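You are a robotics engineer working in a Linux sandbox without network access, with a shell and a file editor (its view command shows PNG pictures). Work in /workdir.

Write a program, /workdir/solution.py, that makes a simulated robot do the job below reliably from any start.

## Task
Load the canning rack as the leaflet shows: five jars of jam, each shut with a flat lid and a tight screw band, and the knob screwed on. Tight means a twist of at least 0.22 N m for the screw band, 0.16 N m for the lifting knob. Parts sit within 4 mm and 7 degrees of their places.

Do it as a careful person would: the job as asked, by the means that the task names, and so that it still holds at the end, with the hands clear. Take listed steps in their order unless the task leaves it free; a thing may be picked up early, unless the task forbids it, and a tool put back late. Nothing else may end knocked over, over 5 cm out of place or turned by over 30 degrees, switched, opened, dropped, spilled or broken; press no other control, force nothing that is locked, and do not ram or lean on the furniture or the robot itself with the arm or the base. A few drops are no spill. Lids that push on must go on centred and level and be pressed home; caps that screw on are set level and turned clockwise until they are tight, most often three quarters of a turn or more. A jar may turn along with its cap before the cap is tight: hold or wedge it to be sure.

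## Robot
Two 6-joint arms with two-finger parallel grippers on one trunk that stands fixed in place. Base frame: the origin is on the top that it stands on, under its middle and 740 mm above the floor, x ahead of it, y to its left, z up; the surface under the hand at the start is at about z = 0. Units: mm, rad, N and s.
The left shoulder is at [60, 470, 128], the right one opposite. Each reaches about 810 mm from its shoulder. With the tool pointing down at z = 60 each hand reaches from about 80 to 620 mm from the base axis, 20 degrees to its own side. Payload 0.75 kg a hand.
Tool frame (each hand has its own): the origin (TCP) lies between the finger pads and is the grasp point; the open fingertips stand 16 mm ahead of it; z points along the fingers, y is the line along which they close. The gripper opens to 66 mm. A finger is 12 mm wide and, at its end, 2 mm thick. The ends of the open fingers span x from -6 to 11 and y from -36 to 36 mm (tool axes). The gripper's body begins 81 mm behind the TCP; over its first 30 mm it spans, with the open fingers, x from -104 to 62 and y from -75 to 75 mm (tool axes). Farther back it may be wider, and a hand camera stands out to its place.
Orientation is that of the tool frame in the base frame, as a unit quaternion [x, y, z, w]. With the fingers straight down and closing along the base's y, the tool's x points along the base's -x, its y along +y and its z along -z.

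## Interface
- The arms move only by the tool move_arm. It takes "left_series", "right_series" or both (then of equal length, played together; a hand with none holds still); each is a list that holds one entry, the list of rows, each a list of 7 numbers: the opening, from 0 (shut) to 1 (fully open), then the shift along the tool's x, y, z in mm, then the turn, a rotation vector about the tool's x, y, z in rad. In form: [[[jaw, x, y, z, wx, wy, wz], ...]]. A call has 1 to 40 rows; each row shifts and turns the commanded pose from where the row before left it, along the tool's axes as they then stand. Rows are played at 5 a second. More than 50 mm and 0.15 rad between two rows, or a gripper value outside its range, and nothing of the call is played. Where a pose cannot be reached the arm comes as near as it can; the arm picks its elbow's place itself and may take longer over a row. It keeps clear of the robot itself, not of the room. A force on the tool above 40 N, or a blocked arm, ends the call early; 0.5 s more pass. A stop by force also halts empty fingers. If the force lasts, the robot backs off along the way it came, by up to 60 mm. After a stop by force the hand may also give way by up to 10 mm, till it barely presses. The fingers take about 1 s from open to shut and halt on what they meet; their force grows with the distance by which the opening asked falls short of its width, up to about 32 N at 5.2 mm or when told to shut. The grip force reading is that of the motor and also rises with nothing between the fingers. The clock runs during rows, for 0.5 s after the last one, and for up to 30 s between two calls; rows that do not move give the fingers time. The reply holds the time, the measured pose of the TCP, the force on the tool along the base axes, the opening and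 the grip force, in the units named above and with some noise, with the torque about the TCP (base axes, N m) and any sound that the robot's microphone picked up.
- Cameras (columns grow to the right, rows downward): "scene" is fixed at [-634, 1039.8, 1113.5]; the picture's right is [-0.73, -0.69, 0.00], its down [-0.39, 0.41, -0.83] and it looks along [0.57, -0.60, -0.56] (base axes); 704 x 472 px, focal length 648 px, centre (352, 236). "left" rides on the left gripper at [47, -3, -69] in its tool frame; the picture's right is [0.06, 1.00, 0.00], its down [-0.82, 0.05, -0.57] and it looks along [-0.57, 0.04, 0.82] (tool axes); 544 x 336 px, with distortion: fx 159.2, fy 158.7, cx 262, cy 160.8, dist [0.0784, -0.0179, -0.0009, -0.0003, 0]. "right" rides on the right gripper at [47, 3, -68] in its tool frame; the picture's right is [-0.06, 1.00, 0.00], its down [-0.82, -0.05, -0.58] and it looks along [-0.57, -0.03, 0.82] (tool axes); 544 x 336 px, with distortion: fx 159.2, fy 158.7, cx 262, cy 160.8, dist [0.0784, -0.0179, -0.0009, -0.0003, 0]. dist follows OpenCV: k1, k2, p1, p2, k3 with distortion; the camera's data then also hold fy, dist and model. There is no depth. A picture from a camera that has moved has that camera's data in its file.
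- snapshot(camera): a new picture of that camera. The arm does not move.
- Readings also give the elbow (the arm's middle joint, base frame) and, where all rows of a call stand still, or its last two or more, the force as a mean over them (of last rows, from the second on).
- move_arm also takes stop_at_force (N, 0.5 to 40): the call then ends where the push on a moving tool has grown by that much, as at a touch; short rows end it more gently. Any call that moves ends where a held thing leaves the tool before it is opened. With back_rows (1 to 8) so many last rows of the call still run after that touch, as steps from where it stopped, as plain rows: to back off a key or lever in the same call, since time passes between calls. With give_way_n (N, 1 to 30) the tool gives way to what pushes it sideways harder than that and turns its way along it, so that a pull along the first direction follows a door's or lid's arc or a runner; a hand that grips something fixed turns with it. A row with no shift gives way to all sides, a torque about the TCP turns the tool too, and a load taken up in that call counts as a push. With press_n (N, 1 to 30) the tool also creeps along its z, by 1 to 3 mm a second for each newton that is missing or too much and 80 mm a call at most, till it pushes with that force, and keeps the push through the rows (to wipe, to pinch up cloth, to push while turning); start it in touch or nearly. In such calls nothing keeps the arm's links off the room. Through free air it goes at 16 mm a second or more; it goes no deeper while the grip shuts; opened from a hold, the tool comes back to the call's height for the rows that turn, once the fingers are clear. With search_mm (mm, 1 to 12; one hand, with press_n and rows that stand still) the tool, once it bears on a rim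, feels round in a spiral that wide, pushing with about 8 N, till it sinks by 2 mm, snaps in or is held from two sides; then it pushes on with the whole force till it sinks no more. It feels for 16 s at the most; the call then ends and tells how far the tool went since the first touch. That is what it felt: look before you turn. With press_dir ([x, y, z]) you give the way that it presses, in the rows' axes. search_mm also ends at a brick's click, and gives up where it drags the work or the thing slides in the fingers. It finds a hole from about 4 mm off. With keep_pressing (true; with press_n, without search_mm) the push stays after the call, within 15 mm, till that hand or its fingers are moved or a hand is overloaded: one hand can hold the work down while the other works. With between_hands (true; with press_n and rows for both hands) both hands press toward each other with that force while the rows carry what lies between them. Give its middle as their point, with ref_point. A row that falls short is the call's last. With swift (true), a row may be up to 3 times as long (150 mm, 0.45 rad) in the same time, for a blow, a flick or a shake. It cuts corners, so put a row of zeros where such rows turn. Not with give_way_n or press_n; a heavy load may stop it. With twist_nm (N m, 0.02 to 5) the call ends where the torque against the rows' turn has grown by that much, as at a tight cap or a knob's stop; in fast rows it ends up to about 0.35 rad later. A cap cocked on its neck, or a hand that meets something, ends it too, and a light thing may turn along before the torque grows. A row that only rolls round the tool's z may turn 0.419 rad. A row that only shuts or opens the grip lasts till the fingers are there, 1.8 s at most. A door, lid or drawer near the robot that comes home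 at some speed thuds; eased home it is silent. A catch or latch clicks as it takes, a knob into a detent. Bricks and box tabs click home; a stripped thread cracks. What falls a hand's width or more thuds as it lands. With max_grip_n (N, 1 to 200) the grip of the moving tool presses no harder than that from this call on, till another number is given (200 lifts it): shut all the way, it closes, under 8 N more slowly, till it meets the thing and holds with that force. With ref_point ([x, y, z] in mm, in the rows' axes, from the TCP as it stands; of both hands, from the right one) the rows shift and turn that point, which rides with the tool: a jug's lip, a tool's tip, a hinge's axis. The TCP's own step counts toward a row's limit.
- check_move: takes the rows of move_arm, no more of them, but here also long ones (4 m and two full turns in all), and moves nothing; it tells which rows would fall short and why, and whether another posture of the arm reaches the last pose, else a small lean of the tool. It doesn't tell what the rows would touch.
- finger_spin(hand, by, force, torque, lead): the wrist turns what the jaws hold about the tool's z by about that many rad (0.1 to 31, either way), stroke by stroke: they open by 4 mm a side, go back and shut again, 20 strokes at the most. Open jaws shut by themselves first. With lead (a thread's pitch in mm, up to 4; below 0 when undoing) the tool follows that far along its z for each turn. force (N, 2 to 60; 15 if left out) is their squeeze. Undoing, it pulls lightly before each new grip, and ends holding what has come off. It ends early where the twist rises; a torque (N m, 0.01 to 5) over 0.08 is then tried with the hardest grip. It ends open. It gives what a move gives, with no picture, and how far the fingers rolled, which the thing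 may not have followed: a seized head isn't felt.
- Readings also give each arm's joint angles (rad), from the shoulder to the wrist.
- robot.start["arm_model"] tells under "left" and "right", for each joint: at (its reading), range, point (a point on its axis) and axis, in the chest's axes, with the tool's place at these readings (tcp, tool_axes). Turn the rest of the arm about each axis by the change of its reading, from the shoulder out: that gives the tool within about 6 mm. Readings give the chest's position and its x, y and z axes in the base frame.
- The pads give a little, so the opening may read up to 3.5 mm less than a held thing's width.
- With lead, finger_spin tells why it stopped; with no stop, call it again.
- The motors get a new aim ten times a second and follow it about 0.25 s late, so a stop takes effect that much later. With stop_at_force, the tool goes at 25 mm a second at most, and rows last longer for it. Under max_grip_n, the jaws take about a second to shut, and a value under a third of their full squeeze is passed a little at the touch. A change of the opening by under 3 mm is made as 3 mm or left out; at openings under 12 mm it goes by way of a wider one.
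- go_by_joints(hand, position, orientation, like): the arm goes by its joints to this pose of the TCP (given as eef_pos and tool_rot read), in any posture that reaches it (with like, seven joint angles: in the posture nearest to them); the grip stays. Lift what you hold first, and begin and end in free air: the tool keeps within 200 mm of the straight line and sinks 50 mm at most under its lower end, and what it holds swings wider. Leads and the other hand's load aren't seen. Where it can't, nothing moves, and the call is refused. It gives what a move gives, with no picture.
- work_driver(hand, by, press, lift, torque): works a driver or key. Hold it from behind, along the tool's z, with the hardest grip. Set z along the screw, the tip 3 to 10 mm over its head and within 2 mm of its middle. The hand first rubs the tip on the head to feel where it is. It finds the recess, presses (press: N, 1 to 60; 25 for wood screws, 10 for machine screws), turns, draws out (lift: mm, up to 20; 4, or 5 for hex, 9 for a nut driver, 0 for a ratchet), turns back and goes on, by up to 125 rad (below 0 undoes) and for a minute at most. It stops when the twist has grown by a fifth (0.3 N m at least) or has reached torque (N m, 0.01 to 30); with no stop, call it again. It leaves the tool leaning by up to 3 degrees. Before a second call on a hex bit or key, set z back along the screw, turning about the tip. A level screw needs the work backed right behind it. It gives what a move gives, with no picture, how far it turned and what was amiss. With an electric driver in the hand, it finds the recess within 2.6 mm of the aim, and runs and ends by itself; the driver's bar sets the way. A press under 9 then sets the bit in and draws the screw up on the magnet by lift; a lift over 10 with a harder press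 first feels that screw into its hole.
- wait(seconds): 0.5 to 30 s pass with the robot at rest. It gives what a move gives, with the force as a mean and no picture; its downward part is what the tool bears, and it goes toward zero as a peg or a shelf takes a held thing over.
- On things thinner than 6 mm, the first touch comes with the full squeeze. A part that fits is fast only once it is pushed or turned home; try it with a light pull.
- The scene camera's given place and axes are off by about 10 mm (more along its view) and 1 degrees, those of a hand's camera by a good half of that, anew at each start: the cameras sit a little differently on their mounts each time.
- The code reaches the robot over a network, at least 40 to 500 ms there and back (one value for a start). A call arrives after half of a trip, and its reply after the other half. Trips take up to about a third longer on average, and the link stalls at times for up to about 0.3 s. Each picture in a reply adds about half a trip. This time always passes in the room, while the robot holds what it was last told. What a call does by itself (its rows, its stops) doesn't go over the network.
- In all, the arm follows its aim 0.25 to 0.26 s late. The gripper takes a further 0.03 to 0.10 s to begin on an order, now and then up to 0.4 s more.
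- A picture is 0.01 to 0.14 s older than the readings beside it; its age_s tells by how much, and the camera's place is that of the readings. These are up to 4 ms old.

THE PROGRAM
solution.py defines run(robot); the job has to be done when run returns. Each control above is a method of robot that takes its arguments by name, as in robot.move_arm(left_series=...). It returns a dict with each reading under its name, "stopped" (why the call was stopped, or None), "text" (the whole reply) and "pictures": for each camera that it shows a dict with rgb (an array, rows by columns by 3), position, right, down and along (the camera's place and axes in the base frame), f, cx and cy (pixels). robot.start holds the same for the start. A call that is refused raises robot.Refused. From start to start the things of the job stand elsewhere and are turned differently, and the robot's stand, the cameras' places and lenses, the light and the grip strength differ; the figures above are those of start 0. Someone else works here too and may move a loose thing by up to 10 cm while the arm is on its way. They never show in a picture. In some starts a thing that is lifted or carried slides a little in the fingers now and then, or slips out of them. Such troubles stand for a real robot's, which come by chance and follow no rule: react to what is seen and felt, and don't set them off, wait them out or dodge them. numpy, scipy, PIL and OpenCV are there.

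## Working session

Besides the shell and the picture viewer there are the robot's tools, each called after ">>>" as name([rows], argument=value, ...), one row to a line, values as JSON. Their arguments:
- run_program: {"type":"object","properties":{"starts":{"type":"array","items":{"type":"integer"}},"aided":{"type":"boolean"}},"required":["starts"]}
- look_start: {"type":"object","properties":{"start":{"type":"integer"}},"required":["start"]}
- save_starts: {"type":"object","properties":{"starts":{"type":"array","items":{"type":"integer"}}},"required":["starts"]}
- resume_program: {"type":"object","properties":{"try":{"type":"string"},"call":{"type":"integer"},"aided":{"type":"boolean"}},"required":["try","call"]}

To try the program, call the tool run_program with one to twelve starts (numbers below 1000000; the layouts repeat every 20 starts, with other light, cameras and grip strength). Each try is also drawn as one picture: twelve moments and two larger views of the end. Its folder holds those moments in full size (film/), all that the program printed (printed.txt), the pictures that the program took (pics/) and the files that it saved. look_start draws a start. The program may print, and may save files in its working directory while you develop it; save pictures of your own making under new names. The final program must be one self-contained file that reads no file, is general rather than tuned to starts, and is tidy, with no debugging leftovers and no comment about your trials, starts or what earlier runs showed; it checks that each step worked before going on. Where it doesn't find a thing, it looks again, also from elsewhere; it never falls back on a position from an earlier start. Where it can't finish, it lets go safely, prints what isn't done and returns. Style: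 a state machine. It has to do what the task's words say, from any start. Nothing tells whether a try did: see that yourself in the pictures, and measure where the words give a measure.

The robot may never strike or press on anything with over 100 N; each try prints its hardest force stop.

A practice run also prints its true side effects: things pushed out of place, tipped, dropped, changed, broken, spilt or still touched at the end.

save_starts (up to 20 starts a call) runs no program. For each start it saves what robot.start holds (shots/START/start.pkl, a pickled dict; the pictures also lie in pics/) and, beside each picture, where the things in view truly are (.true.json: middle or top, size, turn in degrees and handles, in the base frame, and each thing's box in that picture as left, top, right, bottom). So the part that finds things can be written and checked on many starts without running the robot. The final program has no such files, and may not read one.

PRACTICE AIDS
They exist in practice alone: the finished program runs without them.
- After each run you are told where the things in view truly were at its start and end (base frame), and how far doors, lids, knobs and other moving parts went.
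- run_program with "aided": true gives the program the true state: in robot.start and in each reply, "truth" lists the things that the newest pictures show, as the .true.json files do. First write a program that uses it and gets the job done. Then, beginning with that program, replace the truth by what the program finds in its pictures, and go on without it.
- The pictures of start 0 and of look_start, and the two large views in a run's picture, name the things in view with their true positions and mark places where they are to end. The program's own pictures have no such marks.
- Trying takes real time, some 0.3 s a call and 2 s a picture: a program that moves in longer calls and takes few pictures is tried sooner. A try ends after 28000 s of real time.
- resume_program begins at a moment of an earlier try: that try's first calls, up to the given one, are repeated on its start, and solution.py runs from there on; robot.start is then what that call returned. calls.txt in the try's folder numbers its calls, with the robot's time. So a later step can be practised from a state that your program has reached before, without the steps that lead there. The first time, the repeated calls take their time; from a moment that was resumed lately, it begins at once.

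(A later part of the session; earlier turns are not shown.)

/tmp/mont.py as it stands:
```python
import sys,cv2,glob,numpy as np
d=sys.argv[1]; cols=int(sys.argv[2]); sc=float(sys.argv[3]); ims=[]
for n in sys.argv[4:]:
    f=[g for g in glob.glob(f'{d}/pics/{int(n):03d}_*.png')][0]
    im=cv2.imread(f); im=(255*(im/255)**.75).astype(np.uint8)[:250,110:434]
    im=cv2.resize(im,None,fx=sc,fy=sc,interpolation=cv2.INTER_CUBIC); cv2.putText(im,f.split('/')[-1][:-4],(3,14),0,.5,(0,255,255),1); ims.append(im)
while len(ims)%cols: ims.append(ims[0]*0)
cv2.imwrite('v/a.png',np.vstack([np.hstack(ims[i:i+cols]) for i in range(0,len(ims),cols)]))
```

```bash
cd /workdir; sed -n 520,800p dev/p6_job.py
```

```text
                hand.fly(hand.above(frame(hand_axes(heading + turn, lean), guess[:3, 3]), max(CLEAR, guess[2, 3] + 95)), CLEAR)
                near = [pose for pose in self.note(kind, hand.look(), guess) if apart(pose, guess) < 25]
                if kind is JAR and self.fallen:
                    break
                if near:
                    self.thing = near[0]
                    return self.examine_knob if kind is KNOB else self.pick
        if hand is self.right:
            raise Trouble(f"no loose {kind.name} is to be seen within reach")
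        self.park(hand)
        self.hand = self.right
        return self.find

    def seek(self):
        """Looks from above round the place where a hand lost a thing."""
        hand, place, self.fall = self.hand, self.fall, None
        for turn in (1.2, 0):
            hand.fly(frame(hand_axes(hand.bearing(place) + turn), [*place[:2], 200]), CLEAR)
            view = hand.look()
            self.follow_rack(view, False)
            self.note(self.kind, view, frame(origin=[*place[:2], self.kind.top]))
        return self.find

    def views_round(self, middle, height):
        """The right hand's views of a place from three sides."""
        hand, views = self.right, []
        hand.rise(CLEAR)
        for turn in (-1.1, 1.1, 0):
            heading = hand.bearing(middle) + turn
            pose = hand.within_reach(frame(hand_axes(heading), middle - 30 * abs(turn) * level(heading) + height * UP))
            if pose is not None and self.clearance(pose, FULL_OPENING, frame(origin=middle)) > 3:
                hand.travel(pose)
                views.append(hand.look())
        if not views:
            raise Trouble(f"the right hand can't look at {np.round(middle)}")
        return views

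    def examine_knob(self):
        """Tells which way up the knob rests."""
        middle = self.thing[:3, 3] - MIDDLE[KNOB] * UP
        self.forget(KNOB, self.thing)
        self.thing, quality = fit_knob(self.views_round(middle, 55), middle)
        print('    knob', self.thing[:3, 3], self.thing[:3, 2], '%.2f' % quality)  #dbg
        if quality < 0.55:
            raise Trouble("the knob isn't where it was seen")
        return self.pick if self.thing[2, 2] > 0.85 else self.stand_up

    def examine_jar(self):
        """Tells how a fallen jar lies or leans."""
        middle = self.fallen.pop(0)
        self.thing, quality = fit_fallen_jar([self.without_jars(view) for view in self.views_round(middle, 105)], middle)
        middle, axis = apply(self.thing, -MIDDLE[JAR] * UP), self.thing[:3, 2]
        print('    jar', middle, axis, '%.2f' % quality)  #dbg
        if quality < 0.5 or any(apart(self.rim(s, self.right), frame(origin=middle)) < 30 for s in self.slots if s.stage > EMPTY):
            raise Trouble("a fallen jar isn't where it was seen")
        if axis[2] < 0.4 and middle[2] < MAT_TOP + JAR.width / 2 + 5:
            self.thing = reaching(tilted_axes(LYING[JAR], heading_of(axis)), -MIDDLE[JAR] * UP, middle)
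        return self.pick if axis[2] > 0.95 else self.stand_up

    def fallen_grasps(self, thing, leans):
        """The tool's poses that take a fallen thing, leaning toward its foot: (room, pose), the roomiest first."""
        hand, middle, grasps = self.right, apply(thing, -MIDDLE[self.kind] * UP), []
        way = heading_of(thing[:3, 2]) if thing[2, 2] > -0.85 else hand.bearing(middle) + np.pi / 2
        for lean, side in product(leans, (1, -1)):
            pose = reaching(hand_axes(way + np.pi * (side > 0), side * lean), [2.6, 0, 10], middle)
            back = shifted(pose, -40 * pose[:3, 2])
            if all(q is not None and q[4] > 0.3 for q in map(hand.posture, (pose, back, raised(back, 50)))):
                grasps.append((self.clearance(pose, FULL_OPENING, frame(origin=middle)), pose))
        return sorted((g for g in grasps if g[0] > 0), key=lambda g: -g[0])

    def free_seats(self, tilt):
        """Poses at this tilt on the places that the jars or the fallen thing leave free, the roomiest first."""
        kind, posts = self.kind, self.obstacles()
        spots = [pose[:2, 3] for pose in self.taken[JAR]]
        spots += [np.mean(spots, 0)] if spots else []
        spots += [apply(self.thing, -MIDDLE[kind] * UP)[:2]] if kind is JAR else []
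        rooms = [min((np.linalg.norm(posts[:, :2] - spot, axis=1) - posts[:, 2]).min(), np.linalg.norm(spot - self.rack[:2, 3]) - PLATE_RADIUS)
                 for spot in spots]
        spots = [np.r_[spots[k], MAT_TOP] for k in np.argsort(rooms)[::-1] if rooms[k] > np.hypot(kind.width, kind.height * (tilt > 0)) / 2 + 3]
        if tilt == 0:
            return [resting(kind, spot, 0, 0) for spot in spots]
        seats = [resting(kind, spot, tilt, way) for spot in spots for way in np.arange(0, 6, 0.5)]
        return sorted(seats, key=lambda seat: -sum(room for room, _ in self.fallen_grasps(seat, (0.8, 0.9))))

    def stand_up(self):
        """Turns a fallen thing up, by a quarter turn at most; where the hand has no room to lean, it lays it elsewhere first."""
        hand, kind, tilt = self.right, self.kind, angle(self.thing[:3, 2], UP)
        raised_to = 0 if tilt < 2.2 else LYING[kind]
        leans = [lean for lean in (0, 0.3, 0.55, 0.72, 0.8, 0.9) if abs(tilt - raised_to - lean) < 1]
        self.fall, options = self.thing[:3, 3], []
        for leans, goal, detour in ((leans, raised_to, 0), ([0], max(tilt, LYING[kind]), 40)):
            for (room, pose), seat in product(self.fallen_grasps(self.thing, leans)[:4], self.free_seats(goal)[:3]):
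                hand.held = inv(pose) @ self.thing
                heading, cost = self.best_heading(hand, lambda a: self.setting(hand, seat, a), seat)
                if heading is not None:
                    cost += detour + 50 * self.mishaps_at(pose) - 2 * min(room, 12) + 0.3 * len(options)
                    options.append((cost, pose, seat, heading))
        if not options:
            raise Trouble(f"the fallen {kind.name} can't be reached")
        return self.turn_up(*min(options, key=lambda option: option[0])[1:])

    def turn_up(self, pose, seat, heading):
        """Takes the fallen thing with the tool at this pose and sets it on the seat."""
        hand, kind = self.right, self.kind
        print('    stand', pose[:3, 2], seat[:3, 3], seat[:3, 2], heading)  #dbg
        self.mishaps.append(pose)  # if it comes to another try, another grasp goes first
        hand.fly(shifted(pose, -40 * pose[:3, 2]), CLEAR)
        hand.settle_at(pose, within=1.5, step=10)
        hand.take(kind, self.thing, HANDLING[kind].grip)
        hand.fly(raised(self.setting(hand, seat, heading), 25), CLEAR)
        self.set_down(hand, seat, heading, 4, MAT_TOP + 2)
        self.withdraw(hand)
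        middle, self.fall = apply(seat, -MIDDLE[kind] * UP), None
        if kind is JAR and seat[2, 2] < 0.5:
            self.fallen.insert(0, middle)
        else:
            self.forget(kind, seat)
            self.loose[kind].append((frame(origin=[*middle[:2], kind.top]), 1.0))
        return self.find

    def pick(self):
        """Measures the thing from close by, takes it and lifts it."""
        kind, hand, how = self.kind, self.hand, HANDLING[self.kind]
        self.forget(kind, self.thing)
        shape = kind
        for _ in range(3):
            guess, expected = self.thing, shape
            lean, heading = self.best_lean(hand, kind, guess, *[self.seat] * (shape is kind))
            pose = hand.above(shifted(self.grasp(kind, guess, heading, lean), (how.depth + 28) * guess[:3, 2] * [1, 1, 0]), guess[2, 3] + 44)
            if np.linalg.norm(difference(pose, hand.pose)[3:]) > 0.5:
                hand.fly(pose, CLEAR)
            else:
                hand.move(pose)
            view = hand.look()
            self.watch_rack(view)
            shape, self.thing, quality = fit_either_way(kind, view, guess)
            print('    near', self.thing[:3, 3].round(1), self.thing[:3, 2], '%.2f %.2f' % (quality, face_share(shape, view, self.thing)), lean, shape.name * (shape is not kind))  #dbg
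            if shape is kind and not is_there(kind, view, self.thing, quality):
                self.note(kind, view)
                raise Trouble(f"the {kind.name} isn't where it was seen")
            self.thing = raised(self.thing, max(0.0, shape.height - self.thing[2, 3]))
            if angle(self.thing[:3, 2], UP) < 0.085:
                self.thing = upright(self.thing)
            if shape is expected and apart(self.thing, guess) < 4 and angle(self.thing[:3, 2], guess[:3, 2]) < 0.08:
                break
        pose, axis = self.grasp(kind, self.thing, heading, lean), self.thing[:3, 2]
        if how.depth > 15:
            hand.move(shifted(pose, (how.depth + 8) * axis), settle=0)
        hand.line_up(pose, TIP, 2.0, axis)
        hand.inch(TIP, apply(pose, TIP))
        print('    at', apply(hand.pose, TIP) - apply(pose, TIP), difference(hand.pose, pose)[3:])  #dbg
        hand.take(shape, self.thing, how.grip)
        if apart(self.thing, self.rack) > PLATE_RADIUS + kind.width / 2:
            self.taken[kind].append(self.thing)
        hand.move(shifted(pose, 15 * axis), hand.above(pose, pose[2, 3] + 32), step=[10, 20])
        view = hand.look()
        if kind is BAND and apart(self.thing, self.seat) < 20 and hangs_on(view, hand.pose @ hand.held):
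            return self.set_back(self.thing, heading)
        hand.check_hold(view)
        self.watch_rack(view)
        if self.taken[kind]:
            self.thing = self.taken[kind][-1]  # if it has to go back, then to a place outside the rack
        return self.place if shape is kind else self.turn_over

    def turn_over(self):
        """Hands a lid or band that was taken upside down to the other hand, which takes it from the far side."""
        kind, giver, taker = self.kind, self.hand, self.other(self.hand)
        way = unit((taker.shoulder - giver.shoulder) * [0, 1, 0])
        lean = self.best_lean(taker, kind, raised(self.rim(self.slot, taker), HANDLING[kind].rest))[0]
        shown = self.setting(giver, frame(swing(UP, -way), MEETING), MEETING_ROLLS[giver.side])
        giver.fly(shown, MEETING[2])
        giver.settle_at(shown, within=2)
        giver.check_hold(giver.look())
        bottom = giver.pose @ giver.held
        top = frame(swing(UP, -bottom[:3, 2]), apply(bottom, -giver.kind.height * UP))
        taker.jaw = 1.0
        taker.fly(shifted(self.grasp(kind, top, MEETING_ROLLS[taker.side], lean), 50 * way), MEETING[2])
        try:
            for gap, spread in ((14, 4.0), (0, 1.5)):
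                seen, quality = taker.measure(kind, top, spread)
                if quality < 0.45:
                    raise Trouble(f"the {kind.name} doesn't show to the hand that is to take it")
                top = frame(swing(UP, seen[:3, 2]), seen[:3, 3])
                pose = shifted(self.grasp(kind, top, MEETING_ROLLS[taker.side], lean), gap * way)
                taker.settle_at(pose, within=0.8, step=8)
                print('    meet', difference(taker.pose, pose), taker.aim - taker.q)  #dbg
            taker.take(kind, top, HANDLING[kind].grip)
            spots = [frame(origin=[*p[:2, 3], MAT_TOP + kind.height]) for p in self.taken[JAR]] + self.taken[kind]
            self.hand, self.thing = taker, min(spots, key=lambda spot: abs(np.linalg.norm(spot[:3, 3] - taker.shoulder) - 350))
        finally:
            idle = self.other(self.hand)
            idle.let_go()
            idle.move(shifted(idle.pose, -50 * idle.pose[:3, 2]), step=12)
            self.park(idle)
        taker.check_hold(taker.look())
        return self.place

    def place(self):
        """Carries the thing to its place and sets it in."""
        kind, hand, slot, how = self.kind, self.hand, self.slot, HANDLING[self.kind]
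        for _ in range(3):
            seat = self.seat
            heading = self.best_heading(hand, lambda a: self.setting(hand, seat, a), seat)[0]
            if heading is None:
                raise Trouble(f"the {kind.name}'s place can't be reached")
            if kind is KNOB:
                heading, sweep = self.free_sweep(hand, seat, 5.2)
            try:
                self.carry(hand, self.setting(hand, seat, heading), how.hover)
            finally:
                if kind is not KNOB and apart(hand.pose, seat) < 45:  # what is lost here may land in its place
                    self.resume = self.inspect
            view = hand.look()
            hand.check_hold(view)
            self.watch_rack(view)
            if not self.follow_rack(view, hand is self.right) and not self.jar_shows(hand, view):
                raise Trouble("the rack doesn't show")
            if apart(self.seat, seat) < 8:
                break
        if kind is BAND:
            return self.hook_on(heading)
        for nudge in NUDGES:
            *aside, left = self.set_down(hand, shifted(self.seat, [*nudge, 0]), heading, how.entry, how.beyond) + [*nudge, 0]
            if kind is KNOB and left < 4.0 and self.thread_takes(hand, sweep):
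                slot.stage, slot.turned = STARTED, sweep
                self.withdraw(hand)
                return self.plan
            if kind is not KNOB and left < 4.0 - how.beyond and (kind is not LID or np.hypot(*aside) < 1.8):
                self.withdraw(hand)
                return self.inspect
            hand.move(raised(hand.pose, how.entry + 18 - left), step=10)
            hand.check_hold(hand.look())
        raise Trouble(f"the {kind.name} doesn't go into its place")

    def hook_on(self, heading):
        """Sets a band on tilted: its low edge feels for the neck, then the rest swings down over the lid."""
        hand, seat = self.hand, self.seat
        foot, pose = apply(hand.held, -BAND.height * UP), self.setting(hand, seat, heading)
        place = apply(pose, foot)

        def tilted(side, share):
            return reaching(rot(0.24 * share * np.cross(UP, side)) @ pose[:3, :3], foot, place - 2 * side + (1.5 + 6.5 * share) * UP)

        sides = [level(hand.bearing(place) + turn) for turn in (np.pi, 2.2, -2.2, 1.4, -1.4, 0)]
        sides = [side for side in sides if hand.posture(raised(tilted(side, 1), 20)) is not None]
        if not sides:
            raise Trouble("the band can't be tilted at its place")
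        side = max(sides, key=lambda s: min(self.clearance(tilted(s, 1), BAND.width, seat), 10))
        hand.line_up(shifted(tilted(side, 1), 5.5 * side), foot, 7)
        for out in (3.5, -3):
            hand.inch(foot, place + out * side + 8 * UP, free=False)
            print('      hook', (apply(hand.pose, foot) - place) @ np.array([side, np.cross(UP, side), UP]).T, '%.1f' % wrap(heading_of(side) - hand.bearing(place)))  #dbg
        hand.move(*(tilted(side, share) for share in np.linspace(0.8, 0, 5)), free=False)
        print('      hook', (apply(hand.pose, foot) - place) @ np.array([side, np.cross(UP, side), UP]).T)  #dbg
        if (apply(hand.pose, foot) - place)[2] < 6:
            hand.inch(foot, place - HANDLING[BAND].beyond * UP, free=False)
        hand.check_hold(hand.look())
        band = hand.pose @ hand.held
        print('      sits', band[:3, 3] - seat[:3, 3], apply(hand.pose, foot) - place, '%.2f %.2f' % (angle(band[:3, 2], UP), hand.sureness))  #dbg
        if band[2, 3] > seat[2, 3] + 5 or angle(band[:3, 2], UP) > 0.14:
            hand.move(raised(hand.pose, 25), step=10)
            if hangs_on(hand.look(), hand.pose @ hand.held):
                return self.set_back(band, heading)
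            self.resume = self.centre_lid
            raise Trouble("the band doesn't go over the lid")
        self.withdraw(hand)
        return self.inspect

    def set_back(self, band, heading):
        """A band that takes its jar along is on its thread after all, and goes back down to this pose."""
        self.set_down(self.hand, band, heading, 15, HANDLING[BAND].beyond)
        self.withdraw(self.hand)
        self.slot.stage = STARTED
        return self.plan

    def inspect(self):
        """Checks that the thing sits in its place; one that sits badly is centred or taken again."""
        kind, hand, slot, seat = self.kind, self.hand, self.slot, self.seat
        self.resume = self.inspect
        self.park(self.other(hand))
        for view in self.views_of(hand, seat, *self.best_lean(hand, kind, seat)):
```

```bash
cd /workdir; sed -n 800,1044p dev/p6_job.py
```

```text
        for view in self.views_of(hand, seat, *self.best_lean(hand, kind, seat)):
            seen, quality = fit_thing(kind, [view], seat, [2.5, 2.5, 0.5, 0.01, 0.01] if kind is LID else [2.5, 2.5, 2.5, 0.05, 0.05])
            face = face_share(kind, view, seen)
            print('    placed', seen[:3, 3].round(1), difference(seen, seat)[:5], '%.2f %.2f' % (quality, face), 'jam %.3f' % share_of(view, "jam", seat, [14, 17, 19, 21]))  #dbg
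            if kind is LID:
                off = apart(seen, shifted(seat, 1.4 * unit((view.eye - seat[:3, 3]) * [1, 1, 0])))  # the thread makes it seem nearer
                sits = face > 0.7 and (quality < 0.5 or off < 3 + slot.shifts) and share_of(view, "jam", seat, [14, 17, 19, 21]) < 0.02
            else:
                sits = face > 0.3 and quality > 0.6 and np.linalg.norm(difference(seen, seat) * [1, 1, 1, 40, 40, 0]) < 5.0
            if sits:
                if kind is JAR:
                    slot.rims["right"] = frame(origin=[*seen[:2, 3], JAR.top])
                slot.stage, self.fall = slot.stage + 1, None
                return self.plan
            if kind is LID and face > 0.5 and slot.shifts < 5:
                return self.centre_lid
            self.thing, quality = fit_thing(kind, [view], seat, [6, 6, 4, 0.15, 0.15])
            print('    badly', self.thing[:3, 3].round(1), difference(self.thing, seat)[:5], '%.2f %.2f' % (quality, face_share(kind, view, self.thing)))  #dbg
            if quality > 0.7 and face_share(kind, view, self.thing) > 0.5 and np.linalg.norm(difference(self.thing, seat) * [1, 1, 1, 40, 40, 0]) > 4.5:
                return self.pick
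        if kind is LID:
            slot.rims.pop("left", None)  # the jar has to show open before another lid comes
        self.resume, self.fall = self.plan, seat[:3, 3] if self.fall is None else self.fall
        raise Trouble(f"the {kind.name} doesn't show in its place")

    def centre_lid(self):
        """Takes a lid that lies off the middle of its jar by its very edge, above the neck, and moves it over."""
        hand, rim = self.right, self.rim(self.slot, self.right)
        self.kind, self.slot.stage, self.resume = LID, JARRED, self.inspect
        self.slot.shifts += 1
        self.park(self.left)
        bearing = hand.bearing(rim[:3, 3])
        lid = self.look_at(hand, LID, raised(rim, 4), 0, bearing, [6, 6, 0.5, 0.03, 0.03])
        if lid is None:
            raise Trouble("a lid doesn't show on its jar")
        if apart(lid, rim) < 2.2 and self.slot.shifts % 2:  # every other time, the left hand's idea of the rim gets the blame
            self.slot.rims["left"] = rim
            return self.inspect
        heading = bearing + wrap(2 * (heading_of(lid[:3, 3] - rim[:3, 3]) - bearing)) / 2
        for height in (2.4, 1.2, 0.0, -1.2):
            pose = reaching(hand_axes(heading), TIP, [*lid[:2, 3], rim[2, 3] + height])
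            hand.line_up(pose, TIP, 2.0)
            hand.inch(TIP, apply(pose, TIP))
            hand.set_jaw(0, max_grip_n=HANDLING[LID].grip)
            print('    edge', hand.width, apply(hand.pose, TIP) - rim[:3, 3])  #dbg
            if hand.width > LID.width - 4:
                break
            hand.set_jaw(FULL_OPENING)
        self.thing = lid
        hand.take(LID, lid, HANDLING[LID].grip)
        hand.move(raised(hand.pose, 13), step=7)
        hand.check_hold(hand.look())
        self.set_down(hand, raised(rim, HANDLING[LID].rest), heading, 4, -1)
        self.withdraw(hand)
        return self.inspect

    # ---- states: screwing

    def run_down(self):
        """Turns a band down its thread until the jar turns along."""
        hand, slot = self.right, self.slot
        self.park(self.left)
        guess = raised(self.rim(slot, hand), HANDLING[BAND].rest)
        heading, sweep = self.free_sweep(hand, guess, 3.4)
        top = self.look_at(hand, BAND, guess, 0, heading, [2.5, 2.5, 2.5, 0.03, 0.03])
        if top is None:
            raise Trouble("a band doesn't show")
        print('    sweep', heading - hand.bearing(top[:3, 3]), sweep)  #dbg
        strokes = int(np.ceil(9.4 / sweep))
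        for stroke in range(strokes):
            sunk = min(BAND_TRAVEL, THREAD_LEAD * slot.turned / (2 * np.pi))
            hand.settle_at(frame(hand_axes(heading), [*top[:2, 3], guess[2, 3] + 8 - sunk]), within=1.5, step=12)
            hand.grip(BAND.width)
            was = hand.pose  #dbg
            turned = hand.play(hand.bear(9) + hand.roll(sweep))
            print('    stroke', turned, hand.width, '%.2f' % hand.twist, hand.pose[:3, 3] - was[:3, 3])  #dbg
            slot.turned += sweep
            hand.let_go()
            if not turned:
                raise Trouble("the hand was stopped while it turned a band")
            if stroke < strokes - 1:
                hand.play(hand.roll(-sweep))
        hand.move(raised(hand.pose, 36), step=15)
        seen, quality = fit_thing(BAND, [hand.look()], raised(top, -BAND_TRAVEL), [2.5, 2.5, 2.5, 0.03, 0.03])
        print('    after', seen[:3, 3].round(1), difference(seen, top)[:5], '%.2f' % quality)  #dbg
        if quality > 0.6:
            change = (seen[:3, 3] - slot.rims.get("right", seen)[:3, 3]) * [1, 1, 0]
            slot.rims = {side: shifted(rim, change) for side, rim in slot.rims.items()}
        hand.rise(CLEAR)
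        if quality > 0.6 and seen[2, 3] > guess[2, 3] - 0.4 * BAND_TRAVEL:
            raise Trouble("a band didn't go down its thread")
        slot.stage = SEATED
        return self.plan

    def review(self):
        """Looks from above at what was only glimpsed where the hands will need the room."""
        hand, guess = self.right, self.glimpses()[0]
        self.forget(KNOB, guess)
        self.park(self.left)
        hand.fly(frame(hand_axes(hand.bearing(guess[:3, 3])), [*guess[:2, 3], CLEAR]), CLEAR)
        self.loose[KNOB] += [(pose, 1.0) for pose, _ in find_things(KNOB, hand.look(), guess[:2, 3] - 25, guess[:2, 3] + 25)]
        return self.plan

    def tighten(self):
        """One hand holds the jar while the other twists its band tight."""
        slot = self.slot
        holder, way = self.best_hands(self.rim(slot, self.right))
        turner = self.other(holder)
        self.park(turner)
        if holder.q[4] > 0:
            self.park(holder)
        hold = holding_jar(self.rim(slot, holder), way)
        back = shifted(hold, 25 * level(way))
        holder.jaw = turner.jaw = 1.0
        holder.swing_to(holder.posture(raised(back, 110), -1))
        holder.move(raised(back, 15))
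        holder.settle_at(back, within=1.5)
        holder.look()  #dbg
        holder.move(hold, step=10)
        print('    holder', difference(holder.pose, hold))  #dbg
        holder.grip(JAR.width)
        holder.play(holder.bear(0))
        print('    holder', holder.width, difference(holder.pose, hold))  #dbg
        guess = raised(self.rim(slot, turner), HANDLING[BAND].rest - BAND_TRAVEL)
        turner.fly(raised(turning_band(guess, way), 65), CLEAR)
        top, quality = fit_thing(BAND, [turner.look()], guess, [2.5, 2.5, 1.5, 0.02, 0.02])
        print('    band', difference(top, guess)[:5], '%.2f' % quality)  #dbg
        pose = turning_band(top if quality > 0.55 else guess, way)
        turner.move(raised(pose, 18))
        turner.settle_at(pose, within=1.5, step=8)
        turner.grip(BAND.width)
        before, slot.borne = slot.borne, turner.wring(BAND_TWIST, 0.025)
        slot.stage = TIGHT if slot.borne > 0.75 or min(slot.borne, before) > 0.6 else SEATED if slot.borne > 0.45 else STARTED
        self.withdraw(turner)
        self.park(turner)
        self.withdraw(holder)
        if slot.stage != TIGHT:
            raise Trouble("a band didn't come tight")
        return self.plan

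    def screw_knob(self):
        """Turns the knob down the post: quickly in a soft grip, near its seat slowly in a hard one. Then twists it tight."""
        hand, post, tight = self.right, self.post, False
        self.park(self.left)
        heading, sweep = self.free_sweep(hand, self.seat, 5.2)
        for view in self.views_of(hand, self.seat, 0, heading):
            view.hide(self.seat, KNOB.width / 2 + 2, KNOB.height)
            if self.follow_rack(view, True):
                break
        else:
            raise Trouble("the rack doesn't show")
        middle, height = self.seat[:2, 3], self.seat[2, 3] - 6
        hand.travel(frame(hand_axes(heading), [*middle, height + 40]))
        for _ in range(10):
            sunk = KNOB_LEAD * min(post.turned, KNOB_THREAD) / (2 * np.pi)
            hand.settle_at(frame(hand_axes(heading), [*middle, height - sunk]), within=1.5, step=12)
            hand.grip(KNOB.width, 16)
            was = hand.pose  #dbg
            start, quick = hand.q[5], np.clip(KNOB_THREAD - 1.0 - post.turned, 0.05, sweep)
            free = hand.play(hand.roll(quick), twist_nm=0.13) and hand.twist < 0.13
            print('    stroke', free, hand.width, '%.2f %.2f' % (hand.twist, hand.q[5]), hand.pose[:3, 3] - was[:3, 3], hand.reply['stopped'])  #dbg
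            if quick < sweep or not free:
                hand.grip(KNOB.width)
                hand.play(hand.bear(12))  # the push keeps the rack from turning along
                rest = max(0.1, sweep - hand.roll_sign * (hand.q[5] - start))
                if not hand.play(hand.roll(rest, 0.07), twist_nm=0.1) or hand.twist > 0.13:
                    print('    slow', hand.width, '%.2f %.2f' % (hand.twist, hand.q[5]), hand.pose[:3, 3] - was[:3, 3], hand.reply['stopped'])  #dbg
                    tight = hand.wring(KNOB_TWIST, 0.014) > 0.75
            post.turned += hand.roll_sign * (hand.q[5] - start)
            middle = hand.pose[:2, 3]  # the light rack goes where the fingers take it
            hand.let_go()
            if tight:
                break
            hand.play(hand.roll(hand.roll_sign * (start - hand.q[5])))
        hand.move(raised(hand.pose, 35), hand.above(hand.pose, CLEAR + 20), step=[15, 30])
        print('    knob', post.turned, tight, middle - self.seat[:2, 3])  #dbg
        if not tight or post.turned < 0.75 * KNOB_THREAD:
            raise Trouble("the knob isn't down and tight")
        post.stage = TIGHT
        return self.plan

    # ---- states: the end

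    def finish(self):
        """Takes the hands clear."""
        for hand in sorted(self.hands.values(), key=lambda h: h.q[4] < 0):
            self.park(hand)
        print("Done: five jars are shut tight in the rack, and the knob is screwed on.")

    def recover(self):
        """Gets both hands free after a step that did not work; what they hold goes back where it came from."""
        for hand in sorted(self.hands.values(), key=lambda h: h.q[4] < 0):
            hand.play(hand.still(1))
            self.mishaps.append(hand.pose)
            if hand.kind is not None:
                self.fall = (self.thing if hand.holds() else hand.pose)[:3, 3]
            if hand.holds():
                hand.check_hold(hand.look())
                heading = self.best_heading(hand, lambda a: self.setting(hand, self.thing, a), self.thing)[0]
                if heading is None:
                    heading = hand.bearing(self.thing[:3, 3])
                self.carry(hand, self.setting(hand, self.thing, heading), 35)
                self.set_down(hand, self.thing, heading, 8, HANDLING[self.kind].beyond)
            self.withdraw(hand)
            hand.jaw, hand.kind = 1.0, None
            if hand.q[4] < 0:
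                self.park(self.other(hand))
                self.park(hand)
        return self.resume

    def give_up(self):
        """Lets go, takes the hands clear and prints what isn't done."""
        for hand in sorted(self.hands.values(), key=lambda h: h.q[4] < 0):
            for step in (self.withdraw, Hand.let_go, self.park):
                try:
                    step(hand)
                except self.troubles as trouble:
                    print(f"give_up: {trouble}")
        for stage, what in ((JARRED, "jars aren't in the rack"), (LIDDED, "lids aren't on"), (STARTED, "bands aren't on"), (TIGHT, "bands aren't tight")):
            count = sum(slot.stage < stage for slot in self.slots)
            if count:
                print(f"Not done: {count} of the 5 {what}.")
        if self.post.stage < TIGHT:
            print("Not done: the knob isn't screwed tight.")

    def step(self, state):
        """Runs a state and gives the next. A state that keeps coming up with nothing gained ends the job."""
        progress = (state.__name__, self.resume.__name__ if self.slot is None else sum(s.stage for s in self.slots + [self.post]))
        self.tries[progress] += 1
        if self.tries[progress] > MOST_TRIES:
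            return self.give_up
        try:
            return state()
        except self.troubles as trouble:
            print(f"{state.__name__}: {trouble}")
            print('    TROUBLE')  #dbg
            self.stuck = self.stuck + 1 if state == self.recover else 0
            return self.recover if self.stuck < 3 else self.give_up


def run(robot):
    job = Job(robot)
    state = job.fit_cameras
    while state is not None:
        state = job.step(state)
```

```bash
cd /workdir; cat dev/p5_hand.py; ls runs/065_start327/pics/*.png | sed 's/.*\///' | awk -F_ '$1>=290 && $1<=385' | tr '\n' ' '
```

```text
# ---------------------------------------------------------------- a hand with its camera

ERROR_SPREAD = np.r_[np.radians([1.3, 0.5, 0.5, 3.0, 2.2, 2.5]), 3, 3, 3, 0.007, 0.007]  # of what Arm.calibrate takes
FREE_SPAN = [(120, -200), (360, 120)]  # the corners of the stretch round the rack in which a way may bend


def box(*spans):
    return np.stack(np.meshgrid(*[np.linspace(a, b, int(np.ceil((b - a) / 12)) + 1) for a, b in spans]), -1).reshape(-1, 3)


def gripper_points(width):
    """Points of the gripper in the tool frame: fingers, rail, bracket, camera and wrist."""
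    fingers = [(x, side * (width / 2 + y), 16 - h) for h in range(0, 97, 6) for side in (1, -1)
               for x in np.linspace(max(-2.3 - 0.365 * h, -28), min(7.5 + 0.2 * h, 20), 3 + h // 16)
               for y in (0.1 * h, min(2 + 0.44 * h, 34))]
    return np.vstack([fingers, box((-28, 22), (-75, 75), (-108, -81)), box((-106, -20), (-25, 25), (-140, -94)),
                      box((30, 62), (-16, 16), (-88, -57)), box((-28, 28), (-35, 35), (-230, -108))])


class Hand(Arm):
    """An arm with its camera, and the pose in the tool frame of what it holds."""

    def __init__(self, robot, side):
        super().__init__(robot, side)
        self.nominal = inv(self.tool) @ camera_pose(robot.start["pictures"][side])
        self.mount, self.cast = self.nominal, np.zeros(2)
        self.kind = self.held = self.sureness = None

    def look(self):
        return View(self.robot.snapshot(camera=self.side)["pictures"][self.side], self.pose, self.mount, self.width, self.cast)

    def bearing(self, point):
        return heading_of(point - self.shoulder)

    def within_reach(self, pose):
        """The pose, with the fingers leant from or toward the shoulder as far as the reach needs; or None."""
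        axis = np.cross(level(self.bearing(pose[:3, 3])), UP)
        for lean in (0, 0.06, -0.06, 0.12, -0.12, 0.2, -0.2, 0.3, -0.3, 0.4, -0.4, 0.5, -0.5, 0.65):
            leant = nudged(pose, np.r_[0, 0, 0, lean * axis])
            if self.posture(leant) is not None:
                return leant
        return None

    def above(self, pose, height):
        """The pose at this height, within reach."""
        high = self.within_reach(raised(pose, height - pose[2, 3]))
        if high is None:
            raise Trouble(f"the {self.side} arm can't get above {np.round(pose[:3, 3])}")
        return high

    def eased(self, pose):
        """A pose on the way, leant into easy reach where that can be done."""
        leant = self.within_reach(pose)
        return pose if leant is None else leant

    def travel(self, pose, step=45.0):
        """To a far pose in free air, at an even height."""
        heights = np.linspace(self.pose[2, 3], pose[2, 3], 9)[1:]
        way = [self.eased(raised(stop, height - stop[2, 3])) for stop, height in zip(self.way_to(pose, 8), heights)]
        gaps = [difference(b, a) for a, b in zip([self.pose] + way, way)]
        size = max(max(np.linalg.norm(g[:3]) / step, np.linalg.norm(g[3:]) / 0.12) for g in gaps)
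        self.move(*(way if size > 0.6 else way[1::2] if size > 0.25 else way[-1:]), step=step)

    def rise(self, height):
        if self.pose[2, 3] < height - 12:
            self.move(self.above(self.pose, height), settle=0)

    def fly(self, pose, height):
        """Up to the height, across, and down to the pose if that is lower."""
        self.rise(height)
        self.travel(self.above(pose, max(height, pose[2, 3])))
        if pose[2, 3] < height - 1:
            self.move(pose)

    def detours(self, way, obstacles, floor):
        """The way bent so that less of what the hand holds passes high over obstacles, the best first; last the way as it is."""
        line, t = np.array([apply(stop, self.held[:3, 3])[:2] for stop in way]), np.linspace(0, 1, len(way))[:, None]
        sizes = np.linalg.norm(line[-1] - line[0]) * np.linspace(0, 0.7, 1000)[:, None, None]
        early, late = sizes * np.random.default_rng(0).normal(size=(2, 1000, 1, 2))
        bends = 3 * t * (1 - t) * ((1 - t) * early + t * late)
        curves, known = line + bends, np.vstack([line, FREE_SPAN])
        near = np.linalg.norm(curves[:, :, None] - obstacles[:, :2], axis=3) < obstacles[:, 2] + self.kind.width / 2 + 13
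        costs = (np.linalg.norm(np.diff(curves, axis=1), axis=2) * (np.where(near, obstacles[:, 3] - floor, 0).max(2)[:, 1:].clip(0) + 14)).sum(1)
        fits = (curves >= known.min(0)) & (curves <= known.max(0)) & (np.linalg.norm(curves - self.shoulder[:2], axis=2, keepdims=True) < 660)
        better = [k for k in np.argsort(costs) if costs[k] < 0.9 * costs[0] and fits[k].all()]
        return [[shifted(stop, [*bend, 0]) for stop, bend in zip(way, bends[k])] for k in better[:5] + [0]]

    def over(self, way, obstacles, floor):
        """The way, raised no higher than the floor and the obstacles ask for the hand and what it holds."""
        sunk = 1.1 * self.kind.height  # it may slide a little
        foot = np.vstack([share * self.kind.width * RADIAL[::6] for share in (0.5, 0.2)]) - sunk * UP
        points, needs = np.vstack([gripper_points(self.width), apply(self.held, foot)]), []
        for stop in way:
            places = apply(stop, points)
            near = np.linalg.norm(places[:, None, :2] - obstacles[:, :2], axis=2) < obstacles[:, 2] + 10
            tops = np.maximum(np.where(near, obstacles[:, 3], 0).max(1), floor)
            needs.append(stop[2, 3] + (tops + 12 - places[:, 2]).max())
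        needs[0], needs[-1] = max(needs[0], way[0][2, 3]), max(needs[-1], way[-1][2, 3])
        heights = [max(need - 0.8 * apart(stop, other) for need, other in zip(needs, way)) for stop in way]
        print('    carry', np.round(heights[::3]), heights[-1] - way[-1][2, 3], way[len(way) * 2 // 3][:2, 3].round())  #dbg
        return [self.above(stop, height) for stop, height in zip(way, heights)]

    def carry(self, pose, obstacles, floor):
        """Takes what it holds to the pose or above it: gently and low, round the obstacles rather than over them.

        An obstacle is (x, y, radius, top).
        """
        gap = difference(pose, self.pose)
        way = [self.pose, *self.way_to(pose, int(max(np.linalg.norm(gap[:3]) / 13, np.linalg.norm(gap[3:]) / 0.1)) + 1)]
        for detour in self.detours(way, obstacles, floor):
            try:
                track = self.track(self.over(detour, obstacles, floor), 24)
            except Trouble:
                continue
            return self.follow(track)
        raise Trouble(f"the {self.side} arm can't carry the {self.kind.name} to {np.round(pose[:3, 3])}")

    def line_up(self, pose, point, height, axis=UP):
        """Brings the tool over the pose, so that one of its points stands this far up the axis from its place."""
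        place = apply(pose, point)
        goal = self.solve(pose, self.q + self.offsets)
        if goal is None:
            raise Trouble(f"the {self.side} arm can't reach {np.round(place)}")
        start = self.forward(self.inched(goal, point, place + (height + 10) * axis))[0]
        self.move(start, step=20, settle=3)
        if apart(self.pose, start) > 3:
            self.move(start)
        for more in (4.5, 2.5, 1.2, 0):
            off = apply(self.pose, point) - place
            if off @ axis < height - 0.5 or (more < 4 and np.linalg.norm(np.cross(off, axis)) < 0.45):
                break
            self.inch(point, place + min(height + more, off @ axis - 0.8) * axis)
            print('      inch', apply(self.pose, point) - place - (height + more) * axis)  #dbg
            if (apply(self.pose, point) - place) @ axis > height + more + 4:
                raise Trouble(f"the {self.side} hand meets something above {np.round(place)}")

    def lower(self, pose, point, entry, beyond):
        """Down to a pose whose last stretch is a fit, and a little beyond, pressing lightly; gives how far the point is off."""
        self.line_up(pose, point, entry + 2.5)
        place = apply(pose, point)
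        for height in np.linspace(entry, -beyond, int(np.clip((entry + beyond) / 3.4, 1, 3)) + 1)[1:]:
            self.inch(point, place + height * UP, free=False)
            left = apply(self.pose, point) - place
            print('      down', '%.1f' % height, left, self.reply[self.side + '_contact_force'])  #dbg
            if not 2 - beyond < left[2] < height + 2.2:
                break
        return left

    def grip(self, width, force=200):
        """Shuts the fingers on a thing of this width."""
        self.set_jaw(0, max_grip_n=force)
        if not -6 < self.width - width < 3:
            raise Trouble(f"the {self.side} fingers shut to {self.width:.0f} mm on a thing of {width:.0f} mm")

    def wring(self, twist, step):
        """Twists what the fingers grip, step by step, up to this torque about the upright; gives the share that it bore.

        Where the fingers slip before that, the third highest reading counts.
        """
        shares = [0.0] * 3
        for _ in range(12):
            if not self.play(self.roll(step, step / 2 + 1e-6)):
                break
            about_upright = self.reply[self.side + "_moment"][2]
            print('      twist %.2f %.2f' % (self.twist, about_upright))  #dbg
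            shares.append(min(self.twist, about_upright / 0.75) / twist)
            if shares[-1] > 1 or self.twist > 1.5 * twist:
                return 1.0
        return sorted(shares)[-3]

    def take(self, kind, thing, force):
        """Shuts the fingers on the thing at this pose."""
        self.grip(kind.width, force)
        self.kind, self.held, self.sureness = kind, inv(self.pose) @ thing, 0.6
        self.held[1, 3] = 0

    def let_go(self):
        """Eases the arm and opens the fingers."""
        rows = self.bear(0) + self.still(1)
        self.jaw, self.kind = 1.0, None
        self.play(rows + self.still(3))

    def holds(self):
        return self.kind is not None and 0.45 * self.kind.width < self.width < self.kind.width + 5

    def measure(self, kind, guess, spread):
        """The pose near the guess of a thing that faces the hand, whichever way that points, and how well it fits."""
        view = self.look()
        view.tool = np.eye(4)
        seen, quality = fit_thing(kind, [view], inv(self.pose) @ guess, [spread, spread, spread / 2 + 0.3, 0.025, 0.025])
        print('    faces', difference(seen, inv(self.pose) @ guess), '%.2f' % quality)  #dbg
        return self.pose @ seen, quality

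    def check_hold(self, view):
        """Measures how the thing sits in the fingers and leaves it out of the view; tells whether it shows clearly."""
        if not self.holds():
            raise Trouble(f"the {self.kind.name} slipped out of the fingers")
        own = copy(view)
        own.tool = np.eye(4)
        down = -self.held[:3, 2] * min(1.0, self.kind.height / 40)
        held, quality = fit_thing(self.kind, [own], self.held, [1.5, 0.5, 1.5, 0.015, 0.06])
        if quality < 0.75:
            fits = [fit_thing(self.kind, [own], shifted(self.held, slide * down), [4, 0.5, 4, 0.03, 0.2]) for slide in (0, 8, 16)]
            better = max(fits, key=lambda f: f[1])
            held, quality = better if better[1] > quality + 0.1 else (held, quality)
        print('    held', held[:3, 3].round(1), held[:3, 2], '%.2f' % quality, 'was', self.held[:3, 3].round(1), self.held[:3, 2], self.width)  #dbg
        slid = np.linalg.norm(difference(held, self.held) * [1, 1, 0.7, 25, 25, 0]) > 2.5
        needed = 0.87 if self.kind in (LID, SEAL) else 0.6  # a lid has little room to slide, and its edge is easily mistaken
        if quality > (needed if slid else self.sureness):
            self.held, self.sureness = held, quality
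        view.hide(view.tool @ self.held, self.kind.width / 2 + 2, self.kind.height)
        return quality > 0.55


def calibrate_arms(hands, sightings):
    """Calibrates both arms from (hand, joint readings, rack in the tool frame) of a rack at rest.

    Gives the rack's pose, and for each sighting whether it agrees with that.
    """
    roughs = [hand.forward(q)[0] @ seen for hand, q, seen in sightings]
    rough = min(roughs, key=lambda r: sum(angle(r[:3, 0], other[:3, 0]) for other in roughs))
    start = frame(rot(UP * heading_of(rough[:3, 0])), rough[:3, 3] * [1, 1, 0])

    def rack(x):
        return nudged(start, np.r_[x[:2], 0, 0, 0, x[2]])

    def misfit(x):
        for hand, errors in zip(hands, np.split(x[3:], 2)):
            hand.calibrate(errors)
        return np.concatenate([difference(hand.forward(q + hand.offsets)[0] @ seen, rack(x)) * [1, 1, 1, 250, 250, 250]
                               for hand, q, seen in sightings])

    spread = np.r_[60, 60, 0.3, ERROR_SPREAD, ERROR_SPREAD]
    x = np.zeros(len(spread))
    for scale in (20, 3, 0.5):
        x = fit(misfit, x, spread, scale)
    print("    misfit", np.abs(misfit(x)).reshape(-1, 6).max(1), x[9:12], x[20:23], np.degrees(x[[12, 13, 23, 24]]))  #dbg
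    return rack(x), np.abs(misfit(x)).reshape(-1, 6).max(1) < 3.5
291_left.png 297_left.png 300_left.png 306_left.png 308_left.png 310_left.png 320_left.png 322_left.png 328_left.png 337_left.png 346_left.png 356_left.png 366_left.png 370_right.png 
```

```bash
cd /workdir; ls runs/065_start327/pics/*.png | sed 's/.*\///' | awk -F_ '$1>=340 && $1<=450' | tr '\n' ' '; echo; grep -n snapshot runs/065_start327/calls.txt | awk -F: '$1>=280 && $1<=400' | cut -d: -f2 | awk '{printf "%s ",$1}'; echo; grep -c snapshot runs/065_start327/calls.txt; ls runs/065_start327/pics/*.png | wc -l; head -c 700 runs/065_start327/pics/370_right.json; python3 /tmp/mont.py runs/065_start327 4 1.4 346 356 366 370 $(ls runs/065_start327/pics/*.png | sed 's/.*\///' | awk -F_ '$1>370 {print $1+0}' | head -8)
```

```text
346_left.png 356_left.png 366_left.png 370_right.png 405_left.png 409_left.png 412_left.png 415_left.png 417_left.png 419_left.png 421_left.png 424_left.png 433_left.png 435_left.png 444_left.png 447_left.png 449_left.png 
281 287 295 304 313 323 327 359 363 366 369 371 373 375 377 386 388 397 399 
180
183
{"position": [238.8, -31.3, 188.9], "right": [-0.9056, 0.4239, 0.0166], "down": [0.3474, 0.7187, 0.6024], "along": [0.2434, 0.5513, -0.7981], "f": 159.2, "cx": 262.0, "cy": 160.8, "fy": 158.7, "dist": [0.0784, -0.0179, -0.0009, -0.0003, 0], "model": "radial", "age_s": 0.052}
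```

View /workdir/v/a.png

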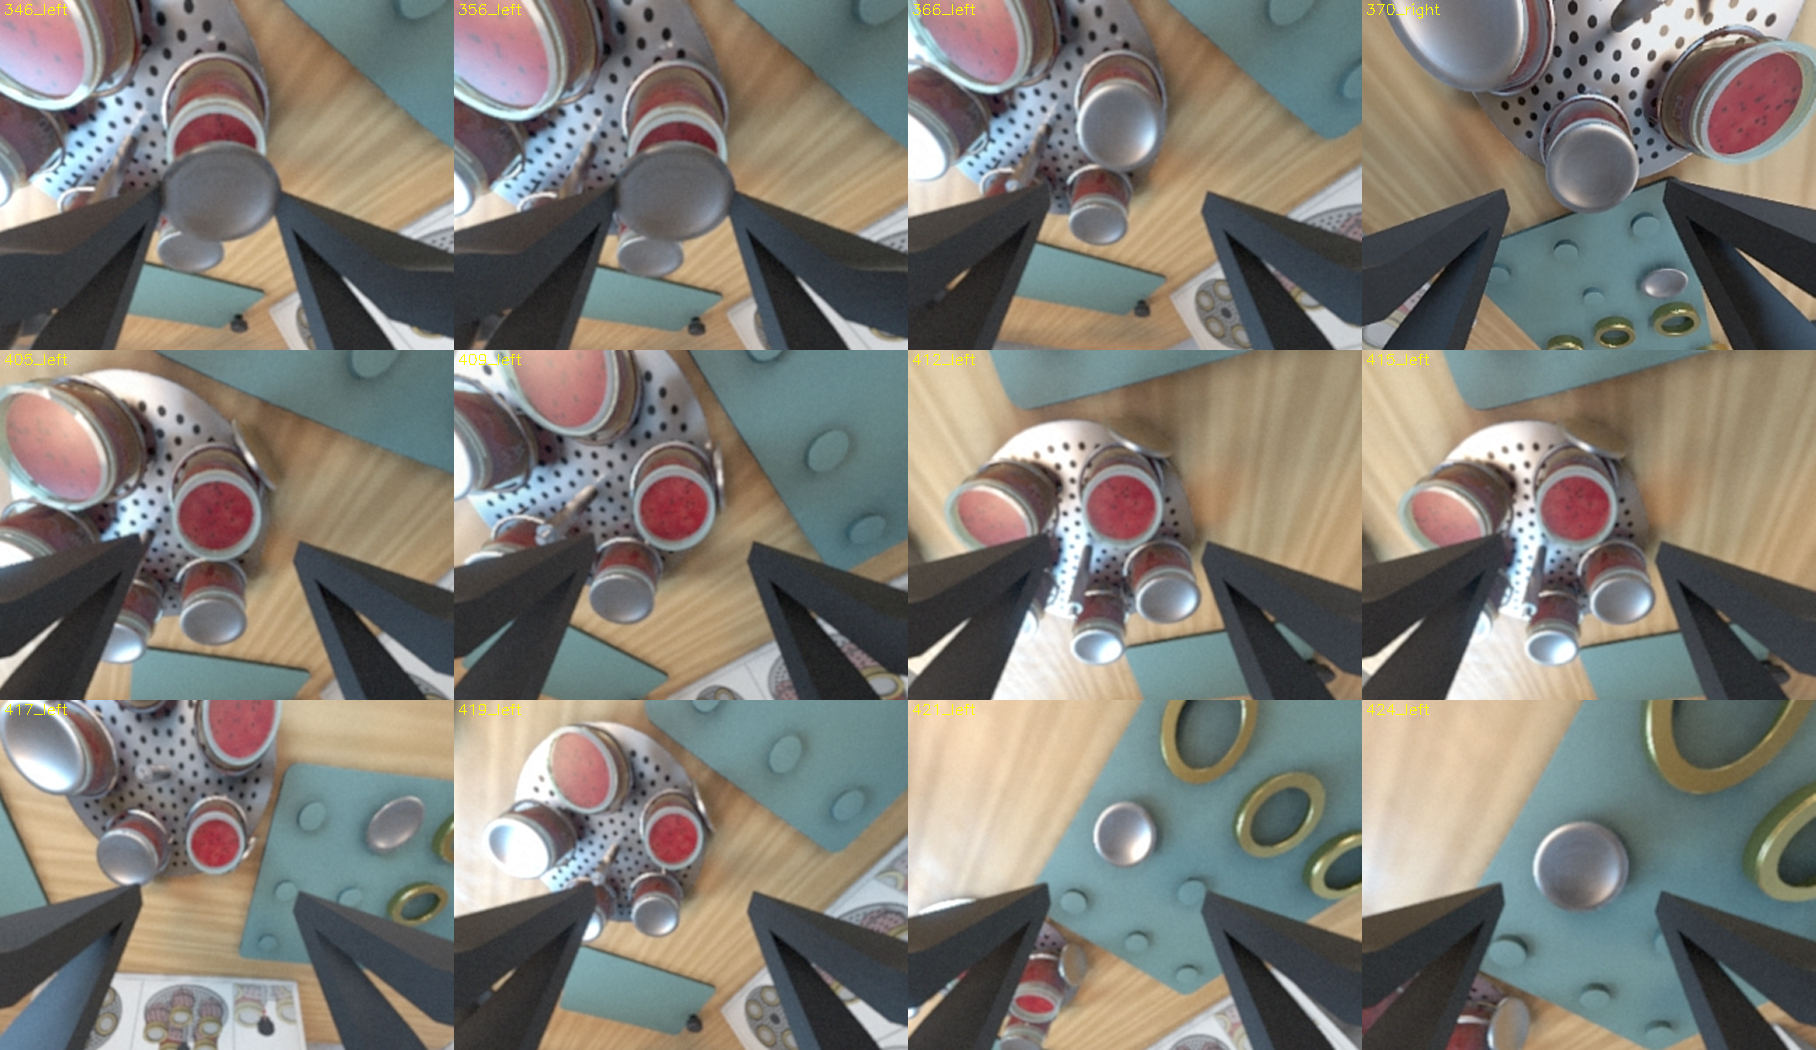

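```bash
cd /workdir; for r in 032 034 036 037 041 042 057 059 060 062 063 064; do for d in runs/${r}_*; do n=$(grep -c '^    edge' $d/printed.txt 2>/dev/null); if [ "${n:-0}" -gt 0 ]; then echo "== $d"; grep -E -A0 '^    edge|^centre_lid' $d/printed.txt | cut -c1-110; fi; done; done | head -120; grep -l centre_lid runs/0{33,43,52,58,61,65}_*/printed.txt; sed -n 1,60p dev/p4_things.py
```

```text
== runs/032_start182
    edge 48.8 [-0.7  -1.7  -0.19]
--
    edge 48.7 [5.93 0.79 0.61]
--
    edge 48.7 [1.79 7.72 2.59]
--
    edge 48.8 [-3.82  7.06  2.23]
== runs/034_start203
    edge 48.8 [ 1.84 -7.48  1.97]
== runs/034_start209
    edge 48.9 [-1.22 -1.16  1.53]
--
    edge 48.9 [0.97 0.22 1.18]
--
    edge 48.9 [ 1.13 -4.22  1.61]
== runs/034_start214
    edge 48.8 [-0.86 -2.59  1.27]
--
    edge 29.2 [-2.52  1.11  4.25]
--
    edge 48.7 [ 0.77 -0.46  1.22]
== runs/037_start218
    edge 48.8 [ 1.13 -1.61  1.35]
--
centre_lid: the right arm stopped on its way: stopped in row 3 (right hand): the held thing left the tool; the
== runs/037_start219
    edge 0.0 [ 0.75 -1.86  1.39]
--
    edge 49.0 [ 1.59  0.69 -0.88]
--
    edge 0.0 [0.43 1.44 1.31]
--
    edge 48.8 [-2.03  0.84 -0.47]
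--
    edge 48.8 [-0.23  0.97  1.17]
--
    edge 0.0 [ 1.64 -3.33  1.52]
--
    edge 0.0 [-1.03 -1.67  1.65]
--
    edge 48.8 [ 1.39 -0.22  0.14]
== runs/037_start222
    edge 49.0 [ 1.54 -7.54  1.31]
== runs/042_start244
    edge 48.8 [18.08 -0.5  -0.12]
== runs/064_start290
    edge 0.0 [-0.52 -2.16  2.42]
--
    edge 0.3 [-2.05  0.13  1.9 ]
--
    edge 49.0 [-2.01 -2.8  -0.2 ]
--
    edge 48.6 [2.67 4.27 0.36]
runs/043_start267/printed.txt
runs/052_start274/printed.txt
runs/065_start323/printed.txt
runs/065_start327/printed.txt

# ---------------------------------------------------------------- jars, lids, bands and the knob

RADIAL = np.array([level(a) for a in np.linspace(0, 2 * np.pi, 72, endpoint=False)])
OPPONENT = np.array([[0.17, 1.0, 0.35], [0.17, -1.0, 0.35], [0.17, 0.0, -0.7]])
MAT_TOP = 8.0
FAR_SIDE = 540.0  # beyond it stand the leaflet, with its pictures of the things, and maybe a wall


class Kind:
    """A round thing. Its pose has the origin in the middle of its top and z up its axis.

    Each ring of its outline is (radius, height, side, inner, tint). Side 1 is the arc toward the
    camera and -1 the far one; an inner ring is seen against what lies inside it; tint is 1 where the
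    kind's colour is on the thing's own side of the ring and -1 where it is on the other.
    """

    def __init__(self, name, width, height, top, slant, colour, face, rings):
        self.name, self.width, self.height, self.top, self.slant = name, width, height, top, slant
        self.colour, self.face, self.rings = colour, face, np.array(rings, float)

    def outline(self, view, pose):
        """Points of the outline that the view shows, their pixels, the way into the thing and their tints."""
        eye = apply(inv(pose), view.eye)
        radius, height, side, inner, _ = self.rings.T[:, :, None]
        points = radius[..., None] * RADIAL + height[..., None] * UP
        sight = unit(eye - points)
        shown = (sight * RADIAL).sum(2) * side > 0.03
        for k in np.flatnonzero(inner):
            passing = points + sight * ((height[k] - height) / sight[..., 2])[..., None]
            blocked = (inner > 0) & (np.hypot(passing[..., 0], passing[..., 1]) > radius[k] - 0.3)
            blocked[k] = False
            shown &= ~blocked
        ring, place = np.nonzero(shown)
        points, inward = points[shown], RADIAL[place] * (2 * inner[ring] - 1)
        uv = view.project(points, pose)
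        normals = unit(view.project(points + np.cross(UP, inward), pose) - uv)[:, ::-1] * [1, -1]
        normals *= np.sign(((view.project(points + inward, pose) - uv) * normals).sum(1))[:, None]
        clear = view.shows(uv - 3 * normals) & view.shows(uv)
        return points[clear], uv[clear], normals[clear], self.rings[ring[clear], 4]


JAR = Kind("jar", 55, 66, 72, 0.17, "glossy jam", (0, 17), [(21.5, -8.9, -1, 1, -1), (20.9, 0, 1, 1, -1), (24.4, 0.2, -1, 0, 0)])
LID = Kind("lid", 50, 5, 19, 0.05, "steel", (0, 23), [(25.05, 0, -1, 0, 1), (25.1, -0.5, 1, 0, 1)])
BAND = Kind("band", 57, 15, 21, 0.15, "gold", (21, 28), [(28.6, -0.5, -1, 0, 1), (20.5, -0.5, 1, 1, 1), (28.1, -15.8, 1, 0, 1)])
KNOB = Kind("knob", 32, 26, 26, 0.05, "black", (0, 14), [(15.7, -2.2, -1, 0, 1), (15.7, -13.6, 1, 0, 1)])
SEAL = Kind("upturned lid", 50, 4, 10, 0.15, "jam", (20, 27), [(25.05, -1.5, -1, 0, 1), (25.1, -3, 1, 0, 1), (21.2, -1.5, 1, 1, 1)])
CUP = Kind("upturned band", 57, 15, 21, 0.15, "gold", (21, 28),
           [(28.2, -0.3, -1, 0, 1), (26.2, 0, 1, 1, 1), (20.5, -14.5, -1, 1, 1), (20.5, -14.5, 1, 1, 1), (28.6, -15, 1, 0, 1)])
UPTURNED = {LID: SEAL, BAND: CUP}
LYING = {KNOB: 1.71, JAR: np.pi / 2}  # the tilt of one that rests on its side
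MIDDLE = {KNOB: 7.0, JAR: 33.0}  # how far below its top a fallen one is gripped


def hull(*rings):
    """Points of a convex round part, from its (radius, height) rings."""
    return np.vstack([radius * RADIAL[::3] + height * UP for radius, height in rings])


KNOB_PARTS = [hull((13.5, 0), (15.5, -2), (15.5, -12), (8, -17)), hull((8, -17), (8, -26))]  # head and stem
```

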